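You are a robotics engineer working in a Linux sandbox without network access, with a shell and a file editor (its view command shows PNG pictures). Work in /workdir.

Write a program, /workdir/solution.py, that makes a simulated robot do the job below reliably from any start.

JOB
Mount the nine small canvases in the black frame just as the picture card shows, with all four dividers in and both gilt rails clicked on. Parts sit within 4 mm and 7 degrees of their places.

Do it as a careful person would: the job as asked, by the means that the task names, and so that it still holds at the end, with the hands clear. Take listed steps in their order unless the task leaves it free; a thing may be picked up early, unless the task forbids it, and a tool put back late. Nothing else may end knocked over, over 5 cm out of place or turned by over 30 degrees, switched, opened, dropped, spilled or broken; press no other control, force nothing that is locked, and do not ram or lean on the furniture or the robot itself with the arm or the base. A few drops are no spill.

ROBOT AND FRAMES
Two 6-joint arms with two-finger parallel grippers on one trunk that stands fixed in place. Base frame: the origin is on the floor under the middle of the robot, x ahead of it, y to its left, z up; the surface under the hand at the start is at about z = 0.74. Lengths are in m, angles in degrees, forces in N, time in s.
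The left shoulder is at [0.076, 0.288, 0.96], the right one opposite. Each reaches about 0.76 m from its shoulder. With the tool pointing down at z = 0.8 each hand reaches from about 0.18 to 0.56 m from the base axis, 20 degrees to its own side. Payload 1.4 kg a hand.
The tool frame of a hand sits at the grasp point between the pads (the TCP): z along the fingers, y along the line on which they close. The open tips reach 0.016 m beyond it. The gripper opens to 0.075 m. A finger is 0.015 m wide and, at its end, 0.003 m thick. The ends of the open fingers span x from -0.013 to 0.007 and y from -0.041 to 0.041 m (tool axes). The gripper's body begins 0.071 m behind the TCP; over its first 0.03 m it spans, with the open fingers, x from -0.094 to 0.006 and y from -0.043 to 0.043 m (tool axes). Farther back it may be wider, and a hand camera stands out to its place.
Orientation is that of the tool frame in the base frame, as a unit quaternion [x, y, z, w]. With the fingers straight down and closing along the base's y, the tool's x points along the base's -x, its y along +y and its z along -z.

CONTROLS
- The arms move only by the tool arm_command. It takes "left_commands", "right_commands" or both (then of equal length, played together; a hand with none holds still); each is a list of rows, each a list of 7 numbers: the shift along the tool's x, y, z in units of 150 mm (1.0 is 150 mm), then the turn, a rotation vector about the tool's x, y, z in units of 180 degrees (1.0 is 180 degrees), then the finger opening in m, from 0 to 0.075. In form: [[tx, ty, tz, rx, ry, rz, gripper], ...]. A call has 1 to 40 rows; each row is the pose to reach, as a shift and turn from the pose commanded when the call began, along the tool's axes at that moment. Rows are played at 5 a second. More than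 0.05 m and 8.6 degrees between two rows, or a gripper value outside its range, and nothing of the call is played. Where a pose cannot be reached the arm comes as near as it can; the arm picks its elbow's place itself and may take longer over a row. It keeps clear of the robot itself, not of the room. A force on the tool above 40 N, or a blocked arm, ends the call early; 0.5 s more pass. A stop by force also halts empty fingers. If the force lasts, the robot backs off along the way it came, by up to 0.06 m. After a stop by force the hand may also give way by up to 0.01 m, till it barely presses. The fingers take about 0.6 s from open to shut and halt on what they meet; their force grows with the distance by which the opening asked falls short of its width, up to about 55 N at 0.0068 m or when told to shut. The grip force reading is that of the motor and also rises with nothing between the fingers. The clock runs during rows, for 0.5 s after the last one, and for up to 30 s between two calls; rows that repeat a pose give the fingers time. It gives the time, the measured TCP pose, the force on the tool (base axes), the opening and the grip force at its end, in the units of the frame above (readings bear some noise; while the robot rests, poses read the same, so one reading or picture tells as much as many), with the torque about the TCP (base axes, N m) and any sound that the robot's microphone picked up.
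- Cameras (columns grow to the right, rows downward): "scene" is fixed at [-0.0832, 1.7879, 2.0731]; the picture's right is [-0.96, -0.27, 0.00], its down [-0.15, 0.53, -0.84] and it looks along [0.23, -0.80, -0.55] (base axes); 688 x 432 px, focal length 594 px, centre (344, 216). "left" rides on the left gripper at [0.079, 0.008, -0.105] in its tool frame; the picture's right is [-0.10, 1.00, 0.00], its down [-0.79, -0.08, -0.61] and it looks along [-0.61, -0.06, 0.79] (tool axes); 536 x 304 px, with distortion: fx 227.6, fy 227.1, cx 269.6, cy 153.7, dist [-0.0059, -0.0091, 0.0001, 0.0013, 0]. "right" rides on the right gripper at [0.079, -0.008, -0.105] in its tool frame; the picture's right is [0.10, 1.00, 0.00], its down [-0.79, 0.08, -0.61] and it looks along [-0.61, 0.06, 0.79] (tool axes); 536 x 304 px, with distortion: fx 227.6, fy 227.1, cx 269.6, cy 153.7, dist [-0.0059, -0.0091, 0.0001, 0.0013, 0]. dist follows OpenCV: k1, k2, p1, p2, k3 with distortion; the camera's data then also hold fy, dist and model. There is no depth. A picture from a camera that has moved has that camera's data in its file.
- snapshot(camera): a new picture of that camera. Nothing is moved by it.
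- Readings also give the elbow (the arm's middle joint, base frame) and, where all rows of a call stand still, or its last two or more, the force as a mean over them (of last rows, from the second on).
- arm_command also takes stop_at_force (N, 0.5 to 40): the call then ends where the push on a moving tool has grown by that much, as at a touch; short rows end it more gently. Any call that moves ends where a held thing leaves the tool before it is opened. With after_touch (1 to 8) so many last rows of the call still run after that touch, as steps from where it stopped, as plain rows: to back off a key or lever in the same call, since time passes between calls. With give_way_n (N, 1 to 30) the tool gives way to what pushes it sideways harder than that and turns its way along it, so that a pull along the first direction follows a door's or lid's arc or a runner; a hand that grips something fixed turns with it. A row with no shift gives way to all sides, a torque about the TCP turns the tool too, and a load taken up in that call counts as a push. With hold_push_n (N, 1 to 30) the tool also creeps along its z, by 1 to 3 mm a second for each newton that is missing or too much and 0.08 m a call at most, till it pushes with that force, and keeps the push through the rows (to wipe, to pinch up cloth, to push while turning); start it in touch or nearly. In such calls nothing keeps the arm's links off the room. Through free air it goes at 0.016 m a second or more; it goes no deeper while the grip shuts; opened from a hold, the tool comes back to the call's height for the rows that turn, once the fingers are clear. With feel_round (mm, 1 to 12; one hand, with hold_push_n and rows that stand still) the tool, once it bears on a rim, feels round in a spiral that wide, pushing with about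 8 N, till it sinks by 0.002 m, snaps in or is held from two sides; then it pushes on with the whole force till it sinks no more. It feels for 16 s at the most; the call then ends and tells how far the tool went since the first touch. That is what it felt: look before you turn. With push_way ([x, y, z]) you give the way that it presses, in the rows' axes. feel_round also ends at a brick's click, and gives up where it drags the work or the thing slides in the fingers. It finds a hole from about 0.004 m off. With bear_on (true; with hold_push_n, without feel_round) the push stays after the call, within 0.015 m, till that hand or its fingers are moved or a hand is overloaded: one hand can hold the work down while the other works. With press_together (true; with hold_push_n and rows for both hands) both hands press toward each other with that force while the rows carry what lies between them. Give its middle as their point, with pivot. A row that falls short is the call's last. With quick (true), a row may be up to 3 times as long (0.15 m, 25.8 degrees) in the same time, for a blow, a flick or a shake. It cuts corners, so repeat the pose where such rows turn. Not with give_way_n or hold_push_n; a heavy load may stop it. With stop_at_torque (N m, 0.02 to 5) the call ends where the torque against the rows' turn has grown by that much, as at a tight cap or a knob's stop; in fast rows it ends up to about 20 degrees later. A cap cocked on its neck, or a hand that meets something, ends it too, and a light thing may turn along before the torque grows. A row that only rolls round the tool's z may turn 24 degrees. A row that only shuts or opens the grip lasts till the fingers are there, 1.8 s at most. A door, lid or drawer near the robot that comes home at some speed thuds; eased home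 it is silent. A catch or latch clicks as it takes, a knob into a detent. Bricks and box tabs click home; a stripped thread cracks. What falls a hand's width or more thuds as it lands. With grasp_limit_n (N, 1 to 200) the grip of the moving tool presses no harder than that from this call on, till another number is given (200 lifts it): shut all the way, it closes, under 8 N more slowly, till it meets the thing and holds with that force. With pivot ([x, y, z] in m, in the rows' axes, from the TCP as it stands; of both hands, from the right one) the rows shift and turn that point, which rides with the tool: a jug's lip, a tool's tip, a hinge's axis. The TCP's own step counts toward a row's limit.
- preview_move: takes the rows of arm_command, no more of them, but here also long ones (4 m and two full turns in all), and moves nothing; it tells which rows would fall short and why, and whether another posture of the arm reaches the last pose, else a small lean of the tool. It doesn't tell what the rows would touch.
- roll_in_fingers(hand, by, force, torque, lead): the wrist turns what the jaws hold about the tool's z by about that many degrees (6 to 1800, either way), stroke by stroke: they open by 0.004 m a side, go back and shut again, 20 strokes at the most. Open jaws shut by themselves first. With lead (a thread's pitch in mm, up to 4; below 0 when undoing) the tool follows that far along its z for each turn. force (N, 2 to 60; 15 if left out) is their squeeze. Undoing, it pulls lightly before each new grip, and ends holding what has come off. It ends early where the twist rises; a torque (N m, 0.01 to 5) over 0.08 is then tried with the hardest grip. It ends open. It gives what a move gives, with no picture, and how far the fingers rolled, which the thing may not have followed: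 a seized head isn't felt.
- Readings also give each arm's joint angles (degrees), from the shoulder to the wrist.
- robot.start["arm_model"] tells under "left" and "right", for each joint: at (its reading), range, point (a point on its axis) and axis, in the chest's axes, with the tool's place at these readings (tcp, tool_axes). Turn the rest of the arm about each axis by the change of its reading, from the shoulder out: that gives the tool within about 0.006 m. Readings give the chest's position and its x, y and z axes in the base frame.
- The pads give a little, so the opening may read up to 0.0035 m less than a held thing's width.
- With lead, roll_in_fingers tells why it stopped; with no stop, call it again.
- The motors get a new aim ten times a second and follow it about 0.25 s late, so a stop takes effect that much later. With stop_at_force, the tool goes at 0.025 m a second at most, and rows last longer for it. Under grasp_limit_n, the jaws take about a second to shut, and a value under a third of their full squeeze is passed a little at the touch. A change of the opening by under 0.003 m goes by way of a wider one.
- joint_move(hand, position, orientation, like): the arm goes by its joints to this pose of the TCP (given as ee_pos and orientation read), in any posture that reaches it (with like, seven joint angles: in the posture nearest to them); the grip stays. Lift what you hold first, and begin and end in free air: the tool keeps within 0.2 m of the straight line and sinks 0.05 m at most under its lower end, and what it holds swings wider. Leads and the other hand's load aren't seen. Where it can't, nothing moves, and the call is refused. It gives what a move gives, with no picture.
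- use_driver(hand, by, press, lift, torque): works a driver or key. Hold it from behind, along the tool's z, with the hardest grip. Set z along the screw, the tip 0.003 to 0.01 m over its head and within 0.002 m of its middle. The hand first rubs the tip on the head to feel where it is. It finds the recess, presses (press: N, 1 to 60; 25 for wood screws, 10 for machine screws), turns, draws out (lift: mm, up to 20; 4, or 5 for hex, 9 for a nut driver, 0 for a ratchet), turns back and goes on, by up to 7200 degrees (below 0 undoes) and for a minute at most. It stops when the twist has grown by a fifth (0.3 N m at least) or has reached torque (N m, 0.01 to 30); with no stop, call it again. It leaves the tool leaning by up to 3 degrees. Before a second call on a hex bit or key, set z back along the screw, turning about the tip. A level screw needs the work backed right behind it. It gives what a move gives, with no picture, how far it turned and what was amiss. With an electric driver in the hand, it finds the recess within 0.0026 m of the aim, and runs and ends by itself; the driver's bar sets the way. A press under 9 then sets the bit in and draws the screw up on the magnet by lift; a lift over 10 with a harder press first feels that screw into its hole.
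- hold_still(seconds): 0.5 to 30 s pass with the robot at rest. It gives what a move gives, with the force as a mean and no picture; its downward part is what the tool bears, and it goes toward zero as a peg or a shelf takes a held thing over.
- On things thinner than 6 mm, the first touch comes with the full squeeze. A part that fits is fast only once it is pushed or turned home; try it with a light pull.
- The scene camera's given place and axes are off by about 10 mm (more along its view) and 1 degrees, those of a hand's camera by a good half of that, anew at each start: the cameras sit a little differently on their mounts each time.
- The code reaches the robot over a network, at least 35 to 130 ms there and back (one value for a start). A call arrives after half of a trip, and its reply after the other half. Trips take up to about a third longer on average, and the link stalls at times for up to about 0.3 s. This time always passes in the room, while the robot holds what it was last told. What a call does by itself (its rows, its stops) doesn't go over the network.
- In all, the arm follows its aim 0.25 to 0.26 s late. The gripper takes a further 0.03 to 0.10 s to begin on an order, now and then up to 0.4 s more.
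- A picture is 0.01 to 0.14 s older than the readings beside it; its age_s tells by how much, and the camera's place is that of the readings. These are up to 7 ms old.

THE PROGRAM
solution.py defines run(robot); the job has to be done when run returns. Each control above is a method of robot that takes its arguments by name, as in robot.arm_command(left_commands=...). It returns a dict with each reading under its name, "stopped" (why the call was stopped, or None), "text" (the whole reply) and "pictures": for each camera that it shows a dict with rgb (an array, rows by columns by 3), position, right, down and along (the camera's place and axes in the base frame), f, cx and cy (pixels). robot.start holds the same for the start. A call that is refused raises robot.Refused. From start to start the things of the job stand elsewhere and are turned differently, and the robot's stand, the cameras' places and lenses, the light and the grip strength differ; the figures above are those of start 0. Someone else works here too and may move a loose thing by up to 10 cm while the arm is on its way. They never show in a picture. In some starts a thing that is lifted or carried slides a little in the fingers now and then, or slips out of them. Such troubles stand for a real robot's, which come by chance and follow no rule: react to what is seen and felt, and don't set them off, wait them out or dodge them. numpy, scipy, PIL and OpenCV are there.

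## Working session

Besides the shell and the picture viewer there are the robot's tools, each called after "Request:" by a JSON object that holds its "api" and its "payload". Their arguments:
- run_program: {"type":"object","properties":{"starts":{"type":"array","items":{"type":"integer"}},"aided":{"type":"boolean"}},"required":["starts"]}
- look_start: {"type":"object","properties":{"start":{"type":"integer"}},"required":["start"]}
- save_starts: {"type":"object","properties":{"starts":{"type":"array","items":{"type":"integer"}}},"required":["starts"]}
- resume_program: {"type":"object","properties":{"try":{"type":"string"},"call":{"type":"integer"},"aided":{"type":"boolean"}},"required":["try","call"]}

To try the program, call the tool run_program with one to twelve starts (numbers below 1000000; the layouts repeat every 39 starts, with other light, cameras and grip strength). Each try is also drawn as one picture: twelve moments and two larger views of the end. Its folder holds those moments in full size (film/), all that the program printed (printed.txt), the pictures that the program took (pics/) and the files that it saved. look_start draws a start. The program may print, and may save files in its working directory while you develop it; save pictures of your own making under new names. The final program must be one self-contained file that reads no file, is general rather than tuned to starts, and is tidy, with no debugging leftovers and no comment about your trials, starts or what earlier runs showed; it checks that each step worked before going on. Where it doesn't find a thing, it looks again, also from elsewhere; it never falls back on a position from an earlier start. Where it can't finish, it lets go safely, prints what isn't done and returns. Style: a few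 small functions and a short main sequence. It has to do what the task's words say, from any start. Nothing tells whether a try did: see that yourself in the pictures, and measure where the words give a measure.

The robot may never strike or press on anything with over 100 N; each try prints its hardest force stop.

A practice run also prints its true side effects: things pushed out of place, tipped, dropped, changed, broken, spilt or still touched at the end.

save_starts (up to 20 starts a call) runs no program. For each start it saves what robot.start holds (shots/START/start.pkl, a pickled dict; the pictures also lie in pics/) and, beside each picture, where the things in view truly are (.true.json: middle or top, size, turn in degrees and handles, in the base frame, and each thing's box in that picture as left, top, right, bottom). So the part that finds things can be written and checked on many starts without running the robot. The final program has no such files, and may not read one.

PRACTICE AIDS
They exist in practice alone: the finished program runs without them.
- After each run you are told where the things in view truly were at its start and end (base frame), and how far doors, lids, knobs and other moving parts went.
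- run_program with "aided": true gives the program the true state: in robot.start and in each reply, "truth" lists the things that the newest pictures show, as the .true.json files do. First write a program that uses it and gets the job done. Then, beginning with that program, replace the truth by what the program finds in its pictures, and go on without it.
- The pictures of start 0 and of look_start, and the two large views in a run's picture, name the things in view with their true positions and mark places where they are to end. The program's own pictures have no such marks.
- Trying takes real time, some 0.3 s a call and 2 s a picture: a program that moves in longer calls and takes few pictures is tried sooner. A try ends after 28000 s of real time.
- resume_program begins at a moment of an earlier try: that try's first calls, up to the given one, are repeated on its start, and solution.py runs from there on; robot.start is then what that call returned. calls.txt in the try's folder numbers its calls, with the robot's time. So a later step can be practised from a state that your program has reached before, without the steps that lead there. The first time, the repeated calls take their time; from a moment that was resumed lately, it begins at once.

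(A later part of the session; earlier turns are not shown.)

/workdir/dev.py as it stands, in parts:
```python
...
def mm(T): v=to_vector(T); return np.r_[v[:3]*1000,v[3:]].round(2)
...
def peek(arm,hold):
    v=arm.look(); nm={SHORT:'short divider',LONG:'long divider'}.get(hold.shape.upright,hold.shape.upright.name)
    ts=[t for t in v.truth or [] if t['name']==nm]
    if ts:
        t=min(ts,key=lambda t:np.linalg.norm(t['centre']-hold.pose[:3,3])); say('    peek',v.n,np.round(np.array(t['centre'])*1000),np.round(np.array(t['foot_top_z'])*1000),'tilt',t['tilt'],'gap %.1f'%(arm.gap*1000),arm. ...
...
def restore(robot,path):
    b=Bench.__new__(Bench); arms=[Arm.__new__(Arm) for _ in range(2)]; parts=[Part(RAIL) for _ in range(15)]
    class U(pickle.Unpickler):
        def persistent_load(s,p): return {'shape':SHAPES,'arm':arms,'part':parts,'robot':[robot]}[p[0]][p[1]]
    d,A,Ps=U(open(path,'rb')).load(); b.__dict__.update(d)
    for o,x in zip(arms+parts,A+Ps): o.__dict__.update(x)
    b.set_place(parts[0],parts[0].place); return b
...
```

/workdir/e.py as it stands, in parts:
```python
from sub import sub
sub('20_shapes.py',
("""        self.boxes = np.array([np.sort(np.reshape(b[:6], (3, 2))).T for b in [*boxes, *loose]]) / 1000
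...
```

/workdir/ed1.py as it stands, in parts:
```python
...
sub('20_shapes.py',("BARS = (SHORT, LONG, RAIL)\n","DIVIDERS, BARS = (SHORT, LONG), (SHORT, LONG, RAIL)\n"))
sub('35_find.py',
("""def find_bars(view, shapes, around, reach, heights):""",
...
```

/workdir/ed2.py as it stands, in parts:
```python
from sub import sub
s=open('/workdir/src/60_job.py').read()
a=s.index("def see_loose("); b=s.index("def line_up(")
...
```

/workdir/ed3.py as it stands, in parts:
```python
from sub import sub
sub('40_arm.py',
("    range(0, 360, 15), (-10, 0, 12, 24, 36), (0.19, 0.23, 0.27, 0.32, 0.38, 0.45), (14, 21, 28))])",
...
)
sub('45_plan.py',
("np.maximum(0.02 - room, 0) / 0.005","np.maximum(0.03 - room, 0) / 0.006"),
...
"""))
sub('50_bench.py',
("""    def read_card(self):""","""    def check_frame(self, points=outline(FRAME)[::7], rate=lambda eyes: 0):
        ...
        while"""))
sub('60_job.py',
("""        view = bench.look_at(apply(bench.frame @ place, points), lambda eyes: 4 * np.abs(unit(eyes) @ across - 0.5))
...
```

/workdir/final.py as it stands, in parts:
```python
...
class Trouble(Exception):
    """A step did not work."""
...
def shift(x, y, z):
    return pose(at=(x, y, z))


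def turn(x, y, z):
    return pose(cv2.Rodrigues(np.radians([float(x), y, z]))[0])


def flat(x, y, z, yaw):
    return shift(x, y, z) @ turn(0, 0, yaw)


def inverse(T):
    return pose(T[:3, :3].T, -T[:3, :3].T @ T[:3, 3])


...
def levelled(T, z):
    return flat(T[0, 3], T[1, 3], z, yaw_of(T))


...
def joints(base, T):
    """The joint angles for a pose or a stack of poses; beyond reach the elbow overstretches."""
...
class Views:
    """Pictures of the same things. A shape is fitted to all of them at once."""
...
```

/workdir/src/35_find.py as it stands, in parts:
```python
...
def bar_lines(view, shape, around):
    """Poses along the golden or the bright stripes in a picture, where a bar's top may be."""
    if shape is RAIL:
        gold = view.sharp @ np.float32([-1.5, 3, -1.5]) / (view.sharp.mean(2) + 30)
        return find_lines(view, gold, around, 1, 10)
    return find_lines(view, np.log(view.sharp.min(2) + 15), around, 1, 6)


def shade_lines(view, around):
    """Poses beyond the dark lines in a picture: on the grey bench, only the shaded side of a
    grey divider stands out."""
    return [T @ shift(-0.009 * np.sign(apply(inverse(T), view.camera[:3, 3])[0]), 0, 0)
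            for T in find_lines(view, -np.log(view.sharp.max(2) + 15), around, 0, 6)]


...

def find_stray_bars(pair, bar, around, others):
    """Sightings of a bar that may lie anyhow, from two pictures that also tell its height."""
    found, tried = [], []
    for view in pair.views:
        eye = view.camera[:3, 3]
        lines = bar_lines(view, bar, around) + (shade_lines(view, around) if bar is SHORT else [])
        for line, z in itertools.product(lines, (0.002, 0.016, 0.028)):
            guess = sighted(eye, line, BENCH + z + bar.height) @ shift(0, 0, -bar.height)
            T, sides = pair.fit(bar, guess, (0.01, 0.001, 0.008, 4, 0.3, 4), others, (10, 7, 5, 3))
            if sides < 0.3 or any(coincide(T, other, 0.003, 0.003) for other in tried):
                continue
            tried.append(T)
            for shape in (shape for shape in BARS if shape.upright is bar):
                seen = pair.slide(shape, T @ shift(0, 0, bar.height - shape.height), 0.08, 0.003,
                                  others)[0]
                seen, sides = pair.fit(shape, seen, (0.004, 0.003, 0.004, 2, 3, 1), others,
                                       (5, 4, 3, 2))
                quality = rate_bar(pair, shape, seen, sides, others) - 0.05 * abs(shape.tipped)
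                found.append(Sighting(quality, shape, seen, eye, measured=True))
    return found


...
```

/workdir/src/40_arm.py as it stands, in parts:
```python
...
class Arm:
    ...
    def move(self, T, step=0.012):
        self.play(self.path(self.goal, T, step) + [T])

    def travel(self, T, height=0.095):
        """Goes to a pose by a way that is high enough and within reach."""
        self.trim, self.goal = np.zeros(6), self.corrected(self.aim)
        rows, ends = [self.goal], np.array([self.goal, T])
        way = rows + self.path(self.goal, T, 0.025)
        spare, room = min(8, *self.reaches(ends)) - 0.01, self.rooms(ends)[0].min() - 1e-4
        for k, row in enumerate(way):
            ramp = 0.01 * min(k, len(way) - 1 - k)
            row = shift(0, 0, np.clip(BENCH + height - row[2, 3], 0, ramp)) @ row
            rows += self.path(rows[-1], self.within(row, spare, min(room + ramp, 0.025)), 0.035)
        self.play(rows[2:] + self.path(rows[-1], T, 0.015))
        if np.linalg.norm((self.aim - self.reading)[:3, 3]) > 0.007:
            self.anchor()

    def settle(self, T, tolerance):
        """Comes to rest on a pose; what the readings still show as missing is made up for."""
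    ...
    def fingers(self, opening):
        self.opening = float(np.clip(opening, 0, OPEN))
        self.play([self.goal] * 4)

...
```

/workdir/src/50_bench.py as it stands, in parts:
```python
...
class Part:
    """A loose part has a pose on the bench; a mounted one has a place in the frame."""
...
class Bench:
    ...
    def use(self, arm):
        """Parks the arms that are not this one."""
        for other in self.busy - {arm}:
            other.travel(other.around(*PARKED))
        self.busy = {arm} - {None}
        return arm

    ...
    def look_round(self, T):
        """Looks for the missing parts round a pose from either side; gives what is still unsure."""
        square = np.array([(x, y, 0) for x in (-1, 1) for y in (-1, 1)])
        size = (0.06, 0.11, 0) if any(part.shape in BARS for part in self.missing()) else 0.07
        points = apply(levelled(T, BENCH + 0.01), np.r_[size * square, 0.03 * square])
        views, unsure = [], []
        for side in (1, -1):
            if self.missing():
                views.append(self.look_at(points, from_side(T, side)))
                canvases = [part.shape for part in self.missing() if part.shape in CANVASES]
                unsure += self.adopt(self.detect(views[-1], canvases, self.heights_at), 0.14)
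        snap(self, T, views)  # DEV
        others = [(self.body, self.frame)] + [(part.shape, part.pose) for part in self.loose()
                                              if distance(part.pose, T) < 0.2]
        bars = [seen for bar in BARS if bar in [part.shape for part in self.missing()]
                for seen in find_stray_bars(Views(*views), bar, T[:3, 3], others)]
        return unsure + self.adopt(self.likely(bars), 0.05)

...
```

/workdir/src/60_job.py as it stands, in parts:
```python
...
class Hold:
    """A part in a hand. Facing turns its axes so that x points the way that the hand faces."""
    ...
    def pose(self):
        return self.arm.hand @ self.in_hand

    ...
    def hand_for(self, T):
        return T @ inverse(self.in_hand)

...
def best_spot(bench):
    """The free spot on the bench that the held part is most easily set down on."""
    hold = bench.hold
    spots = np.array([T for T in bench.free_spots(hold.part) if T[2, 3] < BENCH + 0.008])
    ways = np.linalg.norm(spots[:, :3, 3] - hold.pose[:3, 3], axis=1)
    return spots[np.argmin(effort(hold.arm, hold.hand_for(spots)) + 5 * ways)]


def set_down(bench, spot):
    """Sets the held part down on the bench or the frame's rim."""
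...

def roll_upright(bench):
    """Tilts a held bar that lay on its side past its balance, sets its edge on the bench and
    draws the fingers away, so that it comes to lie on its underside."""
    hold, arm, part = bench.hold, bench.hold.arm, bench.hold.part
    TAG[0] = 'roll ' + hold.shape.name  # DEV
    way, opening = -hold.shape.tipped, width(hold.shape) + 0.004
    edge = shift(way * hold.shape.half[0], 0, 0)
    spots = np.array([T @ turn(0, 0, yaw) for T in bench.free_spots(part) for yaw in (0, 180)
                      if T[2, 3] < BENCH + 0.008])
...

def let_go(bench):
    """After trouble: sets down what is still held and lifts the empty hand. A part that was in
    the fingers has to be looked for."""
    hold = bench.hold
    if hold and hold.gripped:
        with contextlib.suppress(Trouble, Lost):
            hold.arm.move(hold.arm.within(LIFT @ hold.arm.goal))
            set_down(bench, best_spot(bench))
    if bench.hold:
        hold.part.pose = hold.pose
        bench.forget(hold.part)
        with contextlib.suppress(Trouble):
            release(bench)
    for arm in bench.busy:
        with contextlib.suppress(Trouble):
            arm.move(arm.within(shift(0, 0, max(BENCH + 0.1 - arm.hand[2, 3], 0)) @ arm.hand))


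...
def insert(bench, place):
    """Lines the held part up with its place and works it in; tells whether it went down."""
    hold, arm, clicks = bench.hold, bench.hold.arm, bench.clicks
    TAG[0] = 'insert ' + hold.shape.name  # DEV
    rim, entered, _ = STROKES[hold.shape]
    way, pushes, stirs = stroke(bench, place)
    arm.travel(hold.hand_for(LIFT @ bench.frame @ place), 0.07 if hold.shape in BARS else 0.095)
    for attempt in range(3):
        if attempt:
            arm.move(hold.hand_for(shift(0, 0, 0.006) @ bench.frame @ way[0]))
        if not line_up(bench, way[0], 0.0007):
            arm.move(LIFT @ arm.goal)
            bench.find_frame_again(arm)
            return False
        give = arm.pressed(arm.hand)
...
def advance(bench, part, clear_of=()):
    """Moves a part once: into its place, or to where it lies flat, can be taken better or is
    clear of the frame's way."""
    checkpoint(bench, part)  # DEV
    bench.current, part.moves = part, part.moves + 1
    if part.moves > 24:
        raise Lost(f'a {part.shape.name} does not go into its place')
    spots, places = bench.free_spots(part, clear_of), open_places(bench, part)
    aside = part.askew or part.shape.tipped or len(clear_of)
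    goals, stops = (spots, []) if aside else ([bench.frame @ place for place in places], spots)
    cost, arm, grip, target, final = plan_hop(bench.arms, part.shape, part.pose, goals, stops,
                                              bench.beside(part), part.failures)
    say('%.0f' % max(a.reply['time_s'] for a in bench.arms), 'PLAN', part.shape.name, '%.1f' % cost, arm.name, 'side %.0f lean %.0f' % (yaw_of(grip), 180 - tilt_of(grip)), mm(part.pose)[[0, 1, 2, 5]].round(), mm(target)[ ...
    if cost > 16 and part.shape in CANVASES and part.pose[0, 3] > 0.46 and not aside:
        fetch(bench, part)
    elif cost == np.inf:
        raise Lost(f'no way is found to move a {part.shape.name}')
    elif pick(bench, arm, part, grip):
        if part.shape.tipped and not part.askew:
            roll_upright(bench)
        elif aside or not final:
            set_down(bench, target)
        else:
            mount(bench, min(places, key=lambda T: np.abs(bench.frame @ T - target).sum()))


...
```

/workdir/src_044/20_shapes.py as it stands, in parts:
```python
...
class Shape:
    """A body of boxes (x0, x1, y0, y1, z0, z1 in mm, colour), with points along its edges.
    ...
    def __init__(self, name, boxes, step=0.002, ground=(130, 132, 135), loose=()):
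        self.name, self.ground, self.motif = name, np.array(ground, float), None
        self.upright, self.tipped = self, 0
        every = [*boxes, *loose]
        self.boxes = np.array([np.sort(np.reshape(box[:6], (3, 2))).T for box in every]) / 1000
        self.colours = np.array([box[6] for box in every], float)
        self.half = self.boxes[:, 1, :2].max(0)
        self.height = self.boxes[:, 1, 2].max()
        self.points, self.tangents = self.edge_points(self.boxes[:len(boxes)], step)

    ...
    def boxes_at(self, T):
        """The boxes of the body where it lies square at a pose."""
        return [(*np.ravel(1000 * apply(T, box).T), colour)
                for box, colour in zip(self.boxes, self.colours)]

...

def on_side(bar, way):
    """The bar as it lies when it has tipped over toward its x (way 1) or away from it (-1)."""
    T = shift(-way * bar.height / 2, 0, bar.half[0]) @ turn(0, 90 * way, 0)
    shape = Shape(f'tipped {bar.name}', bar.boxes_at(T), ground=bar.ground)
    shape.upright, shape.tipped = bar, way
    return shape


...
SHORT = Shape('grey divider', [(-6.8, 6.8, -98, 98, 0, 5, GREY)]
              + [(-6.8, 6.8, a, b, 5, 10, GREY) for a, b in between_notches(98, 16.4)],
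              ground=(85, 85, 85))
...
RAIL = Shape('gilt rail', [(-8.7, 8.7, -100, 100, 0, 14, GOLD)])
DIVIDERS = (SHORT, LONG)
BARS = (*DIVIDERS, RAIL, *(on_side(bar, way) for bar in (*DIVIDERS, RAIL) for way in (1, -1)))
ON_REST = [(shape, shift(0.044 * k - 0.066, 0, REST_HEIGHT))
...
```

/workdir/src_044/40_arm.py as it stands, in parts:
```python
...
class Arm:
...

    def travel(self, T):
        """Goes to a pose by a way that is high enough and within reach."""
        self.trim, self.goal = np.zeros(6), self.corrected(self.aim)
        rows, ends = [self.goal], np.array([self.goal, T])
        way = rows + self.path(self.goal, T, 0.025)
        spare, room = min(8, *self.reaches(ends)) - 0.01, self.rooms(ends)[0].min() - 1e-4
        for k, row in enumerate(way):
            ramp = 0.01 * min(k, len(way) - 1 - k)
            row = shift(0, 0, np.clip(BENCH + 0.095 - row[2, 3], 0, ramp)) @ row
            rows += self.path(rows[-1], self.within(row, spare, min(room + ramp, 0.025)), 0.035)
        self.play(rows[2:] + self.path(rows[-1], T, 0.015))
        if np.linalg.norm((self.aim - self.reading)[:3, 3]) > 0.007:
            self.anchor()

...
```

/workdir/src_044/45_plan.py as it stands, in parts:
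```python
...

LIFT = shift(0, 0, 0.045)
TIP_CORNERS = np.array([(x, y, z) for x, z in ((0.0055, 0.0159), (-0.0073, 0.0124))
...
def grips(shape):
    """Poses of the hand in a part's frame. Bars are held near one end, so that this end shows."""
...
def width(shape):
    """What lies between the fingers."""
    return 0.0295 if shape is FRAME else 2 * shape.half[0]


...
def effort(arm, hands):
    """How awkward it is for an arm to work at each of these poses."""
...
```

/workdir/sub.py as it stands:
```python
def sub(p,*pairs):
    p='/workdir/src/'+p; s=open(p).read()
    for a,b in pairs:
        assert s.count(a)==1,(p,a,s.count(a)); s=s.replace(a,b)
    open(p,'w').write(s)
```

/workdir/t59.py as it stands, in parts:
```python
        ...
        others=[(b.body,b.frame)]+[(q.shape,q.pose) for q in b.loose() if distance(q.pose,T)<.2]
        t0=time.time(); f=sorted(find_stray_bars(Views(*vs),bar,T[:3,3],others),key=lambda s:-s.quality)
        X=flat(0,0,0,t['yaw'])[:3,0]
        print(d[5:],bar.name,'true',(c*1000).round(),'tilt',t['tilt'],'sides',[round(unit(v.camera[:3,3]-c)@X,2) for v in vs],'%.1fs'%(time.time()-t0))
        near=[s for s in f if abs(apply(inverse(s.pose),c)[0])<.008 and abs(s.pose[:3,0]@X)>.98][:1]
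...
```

```bash
cd /workdir && cp -r src src_045 && python3 - <<'E'
from sub import sub
sub('40_arm.py',('def travel(self, T, height=0.095):','def travel(self, T):'),('BENCH + height - row','BENCH + 0.095 - row'))
sub('60_job.py',(', 0.07 if hold.shape in BARS else 0.095)',')'))
sub('20_shapes.py',('''def on_side(bar, way):
    """The bar as it lies when it has tipped over toward its x (way 1) or away from it (-1)."""
    T = shift(-way * bar.height / 2, 0, bar.half[0]) @ turn(0, 90 * way, 0)
    shape = Shape(f'tipped {bar.name}', bar.boxes_at(T), ground=bar.ground)
    shape.upright, shape.tipped = bar, way
    return shape
''','''def tipped(bar, angle):
    """The bar as it lies when it has rolled over by an angle, onto its side or its back."""
    middle = bar.height / 2 if angle == 180 else bar.half[0]
    T = shift(0, 0, middle) @ turn(0, angle, 0) @ shift(0, 0, -bar.height / 2)
    shape = Shape(bar.name, bar.boxes_at(T), ground=bar.ground)
    shape.upright, shape.tipped, shape.roll = bar, angle, T
    return shape
'''),("self.upright, self.tipped = self, 0","self.upright, self.tipped, self.roll = self, 0, pose()"),
("*(on_side(bar, way) for bar in (*DIVIDERS, RAIL) for way in (1, -1)))","*(tipped(bar, a) for bar in (*DIVIDERS, RAIL) for a in (90, -90, 180)))"))
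sub('35_find.py',('0.05 * abs(shape.tipped)','0.05 * bool(shape.tipped)'),
('''def find_stray_bars(pair, bar, around, others):
    """Sightings of a bar that may lie anyhow, from two pictures that also tell its height."""
    found, tried = [], []
    for view in pair.views:
        eye = view.camera[:3, 3]
        lines = bar_lines(view, bar, around) + (shade_lines(view, around) if bar is SHORT else [])
''','''def find_stray_bars(pair, bar, hint, others):
    """Sightings of a bar that may lie anyhow, from two pictures that also tell its height."""
    found, tried, around = [], [], hint[:3, 3]
    for view in pair.views:
        eye = view.camera[:3, 3]
        lines = bar_lines(view, bar, around) + (shade_lines(view, around) if bar is SHORT else [])
        lines += [levelled(hint, BENCH + 0.02) @ shift(x, 0, 0) for x in (-0.014, 0, 0.014)]
'''))
sub('50_bench.py',('find_stray_bars(Views(*views), bar, T[:3, 3], others)','find_stray_bars(Views(*views), bar, T, others)'))
s=open('src/60_job.py').read()
a=s.index('def roll_upright'); b=s.index('def let_go')
s=s[:a]+'''def plan_meeting(hold, taker):
    """Where a held bar is best offered to the other hand, and that hand's grip on its free end
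    from the side that belongs on top."""
    end = -0.045 * np.sign(inverse(hold.in_hand)[1, 3])
    options = [shift(0, end - G[1, 3], -0.004) @ G for G in grips(hold.shape.upright)]
    places = np.array([flat(x, 0, BENCH + 0.17, yaw) @ turn(0, roll, 0) for x in (0.36, 0.41, 0.46)
                       for yaw in range(0, 360, 15) for roll in (-90, -45, 45, 90)])
    hands = np.array([places @ hold.shape.roll @ G for G in options])
    cost = sum(effort(arm, T) + 100 * (arm.side * T[..., 1, 2] > -0.5) for arm, T in (
        (hold.arm, hold.hand_for(places)), (taker, hands), (taker, hands @ BACK)))
    k, place = np.unravel_index(cost.argmin(), cost.shape)
    say('   meeting %.1f' % cost.min(), mm(places[place]), joints(hold.arm.base, hold.hand_for(places[place])), joints(taker.base, hands[k, place]))  # DEV
    if cost.min() > 100:
        raise Trouble(f'the hands find no place to turn a {hold.shape.name} over')
    return places[place], options[k]


def turn_over(bench):
    """Passes a bar that lay on its side or back to the other hand, which sets it down upright."""
    hold, part, bar = bench.hold, bench.hold.part, bench.hold.shape.upright
    TAG[0] = 'turn over ' + hold.shape.name  # DEV
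    empty, = set(bench.arms) - {hold.arm}
    place, grip = plan_meeting(hold, empty)
    hold.arm.travel(hold.hand_for(place))
    hand, empty.opening, bench.busy = hold.pose @ hold.shape.roll @ grip, 0.05, set(bench.arms)
    try:
        empty.travel(hand @ BACK)
        empty.settle(hand, 0.002)
        peek(empty, hold)  # DEV
        empty.fingers(0)
        say('   taken %.1f' % (1000 * empty.gap))  # DEV
        if abs(empty.gap - width(bar)) > 0.003:
            raise Trouble(f'the other hand missed the {bar.name}')
        part.shape, hold.arm.load = bar, np.zeros((0, 3))
        bench.hold, empty = Hold(empty, part, grip), hold.arm
    finally:
        empty.fingers(0.04)
        empty.move(empty.goal @ BACK)
        bench.use(bench.hold.arm)
    peek(bench.hold.arm, bench.hold)  # DEV
    set_down(bench, best_spot(bench))


'''+s[b:]
open('src/60_job.py','w').write(s)
sub('60_job.py',('''        if part.shape.tipped and not part.askew:
            roll_upright(bench)''','''        if part.shape.tipped:
            turn_over(bench)'''))
sub('45_plan.py',('LIFT = shift(0, 0, 0.045)','LIFT, BACK = shift(0, 0, 0.045), shift(0, 0, -0.06)'))
E
sed -i 's/find_stray_bars(Views(\*vs),bar,T\[:3,3\],others)/find_stray_bars(Views(*vs),bar,T,others)/; s/round(unit(v.camera\[:3,3\]-c)@X,2)/float(round(unit(v.camera[:3,3]-c)@X,2))/' t59.py
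cat > t60.py <<'E'
exec(open('dev.py').read())
say=print
b=restore(None,sorted(glob.glob('runs/045_start31/state_*.pkl'))[0])
for arm in b.arms:
  for shape in (BARS[3],BARS[4],BARS[5],BARS[8]):
    for G in grips(shape)[::4]:
        p=Part(shape); h=Hold(arm,p,G)
        try: plan_meeting(h,[a for a in b.arms if a is not arm][0])
        except Trouble as e: print(e)
E
python3 t60.py | cut -c1-190 & python3 t59.py '045_*'; wait
```

```text
   meeting 10.5 [360.     0.   910.   -40.96 -31.43 -98.89] [-28.    20.79 104.53  42.   -43.55  18.09] [ 25.39  20.53 107.82  18.71  32.58 -50.27]
   meeting 11.9 [ 360.      0.    910.    -46.7   -26.96 -112.74] [-26.12   2.42 131.17   7.26 -39.35  24.16] [ 26.64  12.14 120.33   7.67  22.88 -65.03]
   meeting 15.6 [360.     0.   910.   -17.65 -42.62 -42.62] [ -27.69    4.07  127.99   10.43  -35.49 -104.98] [ 26.8   19.92 105.67  38.46  47.79   1.03]
   meeting 12.3 [360.     0.   910.   -52.38  21.7  126.46] [-42.3    1.47 133.22   0.34  -1.91 -91.91] [ 26.8   19.92 105.67  38.46  47.79   1.03]
   meeting 16.7 [360.     0.   910.   -57.99  15.54 140.  ] [-28.91  -1.41 136.27   0.64 -32.77 -90.92] [24.91 25.11 98.75 47.71 52.68 17.37]
   meeting 11.3 [360.     0.   910.   -23.51  40.73  56.77] [-25.69   8.66 121.26  21.15 -42.43  17.19] [ 26.64  12.14 120.33   7.67  22.88 -65.03]
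   meeting inf [360.   0. 910.  -0. -90.  -0.] [-69.7   43.07 135.77 -88.83  69.7   90.  ] [ 40.34  94.22 -58.82 234.6   40.34  90.  ]
the hands find no place to turn a grey divider over
   meeting inf [360.   0. 910.  -0. -90.  -0.] [-74.18  79.26  47.87 142.87  73.82 -90.  ] [ 40.34  94.22 -58.82 234.6   40.34  90.  ]
the hands find no place to turn a grey divider over
   meeting inf [360.   0. 910.  -0. -90.  -0.] [ -61.8    40.76  159.06 -109.82   37.8   -90.  ] [ 33.18  94.59 -29.53 204.93  33.18  90.  ]
the hands find no place to turn a grey divider over
   meeting inf [360.   0. 910.  -0. -90.  -0.] [-69.59  42.95 136.23 -89.18  69.59  90.  ] [ 40.34  94.22 -58.82 234.6   40.34  90.  ]
the hands find no place to turn a white divider over
   meeting inf [360.   0. 910.  -0. -90.  -0.] [-74.1   78.59  49.29 142.11  73.9  -90.  ] [ 40.34  94.22 -58.82 234.6   40.34  90.  ]
the hands find no place to turn a white divider over
   meeting inf [360.   0. 910.  -0. -90.  -0.] [ -62.02   40.7   158.67 -109.37   38.02  -90.  ] [ 33.18  94.59 -29.53 204.93  33.18  90.  ]
the hands find no place to turn a white divider over
   meeting 12.8 [360.     0.   910.    17.65 -42.62  42.62] [ 43.69  -0.89 134.98   0.92   0.93  90.93] [-26.18  22.5  102.55  39.66 -47.96  -1.93]
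   meeting inf [360.   0. 910.  -0. -90.  -0.] [  60.69   41.73  165.26 -116.99  -28.69   90.  ] [-35.99  21.53  93.02  65.44   0.   125.99]
the hands find no place to turn a grey divider over
   meeting 11.3 [360.     0.   910.    46.7  -26.96 112.74] [ 26.41   6.03 123.77  20.69  42.08 -18.04] [-25.98  14.61 117.73   8.01 -23.3   64.49]
   meeting 10.5 [360.     0.   910.    35.18  35.18 -84.92] [ 31.58   9.18 120.64  22.55  37.04 -41.  ] [-25.23  32.71  88.65  35.56 -39.76  33.68]
   meeting 11.9 [360.     0.   910.    29.36  38.26 -70.88] [ 34.36  -7.95 142.74  -4.15  22.96 -43.57] [-24.83  23.01 104.82  19.53 -32.89  49.71]
   meeting 16.2 [ 360.      0.    910.     52.38   21.7  -126.46] [ 28.52   1.42 130.29  10.33  34.98 104.17] [-26.18  22.5  102.55  39.66 -47.96  -1.93]
   meeting inf [360.   0. 910.  -0. -90.  -0.] [ 69.75  40.58 144.   -94.59 -69.75  90.  ] [-24.41  95.08 -13.67 188.6  -24.41  90.  ]
the hands find no place to turn a grey divider over
   meeting inf [360.   0. 910.  -0. -90.  -0.] [  59.85   41.55  164.88 -116.43  -27.85   90.  ] [-24.41  95.08 -13.67 188.6  -24.41  90.  ]
the hands find no place to turn a grey divider over
   meeting inf [360.   0. 910.  -0. -90.  -0.] [ 75.55  70.49  66.08 133.43 -80.45  90.  ] [-32.8   94.72 -35.76 211.04 -32.8   90.  ]
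the hands find no place to turn a grey divider over
   meeting inf [360.   0. 910.  -0. -90.  -0.] [ 69.88  40.67 143.55 -94.23 -69.88  90.  ] [-24.41  95.08 -13.67 188.6  -24.41  90.  ]
the hands find no place to turn a white divider over
   meeting inf [360.   0. 910.  -0. -90.  -0.] [  60.12   41.38  164.51 -115.89  -28.12   90.  ] [-24.41  95.08 -13.67 188.6  -24.41  90.  ]
the hands find no place to turn a white divider over
   meeting inf [360.   0. 910.  -0. -90.  -0.] [ 75.48  70.05  67.04 132.91 -80.52  90.  ] [-32.8   94.72 -35.76 211.04 -32.8   90.  ]
the hands find no place to turn a white divider over
045_start1 grey divider true [434.  22. 757.] tilt 0 sides [0.55, -0.5] 14.2s
      best 0.78 0 [-0. -1.  1.] [434.  22. 751.  -0.  -0. -92.] False
      near 0.78 0 [-0. -1.  1.] [434.  22. 751.  -0.  -0. -92.] False
045_start20 grey divider true [397.  16. 761.] tilt 180 sides [-0.57, 0.51] 7.0s
      best 0.92 180 [ 5. -1.  0.] [396.  11. 756.   0.  -0.  88.] False
      near 0.92 180 [ 5. -1.  0.] [396.  11. 756.   0.  -0.  88.] False
045_start24 grey divider true [439.  93. 761.] tilt 0 sides [0.32, -0.65] 8.6s
      best 0.87 0 [-1. -4.  2.] [435.  93. 754.  -1.   0.  97.] False
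      near 0.87 0 [-1. -4.  2.] [435.  93. 754.  -1.   0.  97.] False
045_start24 grey divider true [489. 141. 745.] tilt 180 sides [-0.59, 0.52] 11.0s
      best 0.45 180 [-0. 61.  2.] [549. 129. 738.  -0.   0.  79.] False
      near 0.45 180 [-0. 61.  2.] [549. 129. 738.  -0.   0.  79.] False
045_start27 grey divider true [384. -10. 760.] tilt 39 sides [0.48, -0.64] 13.1s
      best 0.59 0 [-3.  5.  6.] [389.  -6. 749.   3.   0.  92.] False
      near 0.59 0 [-3.  5.  6.] [389.  -6. 749.   3.   0.  92.] False
045_start27 grey divider true [504. 254. 757.] tilt 180 sides [-0.57, 0.56] 11.5s
      near 0.00 0 [  5. -15. -17.] [489. 250. 770.   0.   2.  88.] False
045_start31 grey divider true [456. 151. 745.] tilt 180 sides [-0.39, 0.62] 16.6s
      best 0.69 180 [-6. -2.  2.] [454. 157. 738.   1.  -1.  91.] False
      near 0.69 180 [-6. -2.  2.] [454. 157. 738.   1.  -1.  91.] False
045_start33 grey divider true [390.  33. 751.] tilt 0 sides [0.54, -0.54] 7.7s
      best 0.80 0 [ 5.  1. -1.] [391.  28. 747.  -0.   1.  89.] False
      near 0.80 0 [ 5.  1. -1.] [391.  28. 747.  -0.   1.  89.] False
045_start33 grey divider true [451. 305. 757.] tilt 180 sides [-0.63, 0.49] 11.8s
      best 0.71 180 [2. 1. 0.] [452. 303. 752.  -0.  -0.  88.] False
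      near 0.71 180 [2. 1. 0.] [452. 303. 752.  -0.  -0.  88.] False
045_start37 grey divider true [388.  37. 745.] tilt 0 sides [0.5, -0.49] 12.9s
      best 0.83 0 [-7. -3. -0.] [385.  44. 740.   1.  -1.  91.] False
      near 0.83 0 [-7. -3. -0.] [385.  44. 740.   1.  -1.  91.] False
045_start37 grey divider true [476.  48. 745.] tilt 180 sides [-0.63, 0.33] 10.0s
      best 0.35 180 [-8. 72. -1.] [548.  56. 742.   1.  -2.  90.] False
      near -0.05 90 [  7.  81. -19.] [557.  40. 757.   4.  -4.  90.] False
045_start5 grey divider true [370. -19. 756.] tilt 3 sides [0.52, -0.5] 5.1s
      best 0.90 0 [ 4. -1. -1.] [369. -23. 752.  -2.  -2.  89.] False
      near 0.90 0 [ 4. -1. -1.] [369. -23. 752.  -2.  -2.  89.] False
045_start5 grey divider true [412. 245. 757.] tilt 180 sides [-0.58, 0.48] 12.1s
      near 0.00 0 [ 0. -0.  3.] [412. 245. 749.   0.  -1. 100.] False
```

```bash
cd /workdir; ls; wc -l src/*; cat build.py
```

```text
V.pkl
__pycache__
bars.npy
bench_div.pkl
build.py
chk1.pkl
chk2.pkl
data.py
dev.py
e.py
ed1.py
ed2.py
ed3.py
edges.py
exp.py
exp_div.py
exp_drop.py
exp_f.py
exp_f2.py
exp_ins.py
exp_s.py
exp_s.txt
final.py
full.py
full_033.py
geo.py
kin.py
lab.py
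lg.sh
lib_dev.py
lint.py
moved.py
o1.txt
o2.txt
pics
pv.py
runs
shots
solution.py
src
src_022
src_023
src_026
src_033
src_036
src_037
src_038
src_039
src_043
src_044
src_045
start0
sub.py
t1.py
t10.py
t11.py
t12.py
t13.py
t14.py
t15.py
t16.py
t17.py
t18.py
t19.py
t2.py
t20.py
t21.py
t22.py
t23.py
t24.py
t25.py
t26.py
t27.py
t28.py
t29.py
t3.py
t30.py
t31.py
t32.py
t33.py
t34.py
t35.py
t36.py
t37.py
t38.py
t39.py
t4.py
t40.py
t41.py
t42.py
t43.py
t44.py
t45.py
t46.py
t47.py
t48.py
t49.py
t5.py
t50.py
t51.py
t52.py
t53.py
t54.py
t55.py
t56.py
t57.py
t58.py
t59.py
t6.py
t60.py
t7.py
t8.py
t9.py
tex.pkl
true.pkl
trunkfit.pkl
trunkxy.pkl
v
   149 src/10_base.py
   139 src/20_shapes.py
   205 src/30_view.py
   337 src/35_find.py
   278 src/40_arm.py
   102 src/45_plan.py
   376 src/50_bench.py
   632 src/60_job.py
  2218 total
# concatenates the sources without the DEV lines into final.py
import glob
s=''.join(open(f).read() for f in sorted(glob.glob('/workdir/src/[0-9]*.py')))
s=''.join(l for l in s.splitlines(True) if not l.rstrip().endswith('# DEV'))
open('/workdir/final.py','w').write(s); compile(s,'final','exec')
print(len(s.splitlines()),'lines; longest',max(map(len,s.splitlines())),'over 100:',sum(len(l)>100 for l in s.splitlines()))
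full=''.join(open(f).read() for f in sorted(glob.glob('/workdir/src/[0-9]*.py')))
dev=''.join(l for l in open('/workdir/dev.py') if not l.startswith('for _f in'))
open('/workdir/full.py','w').write(full+'\n\n'+dev)
```

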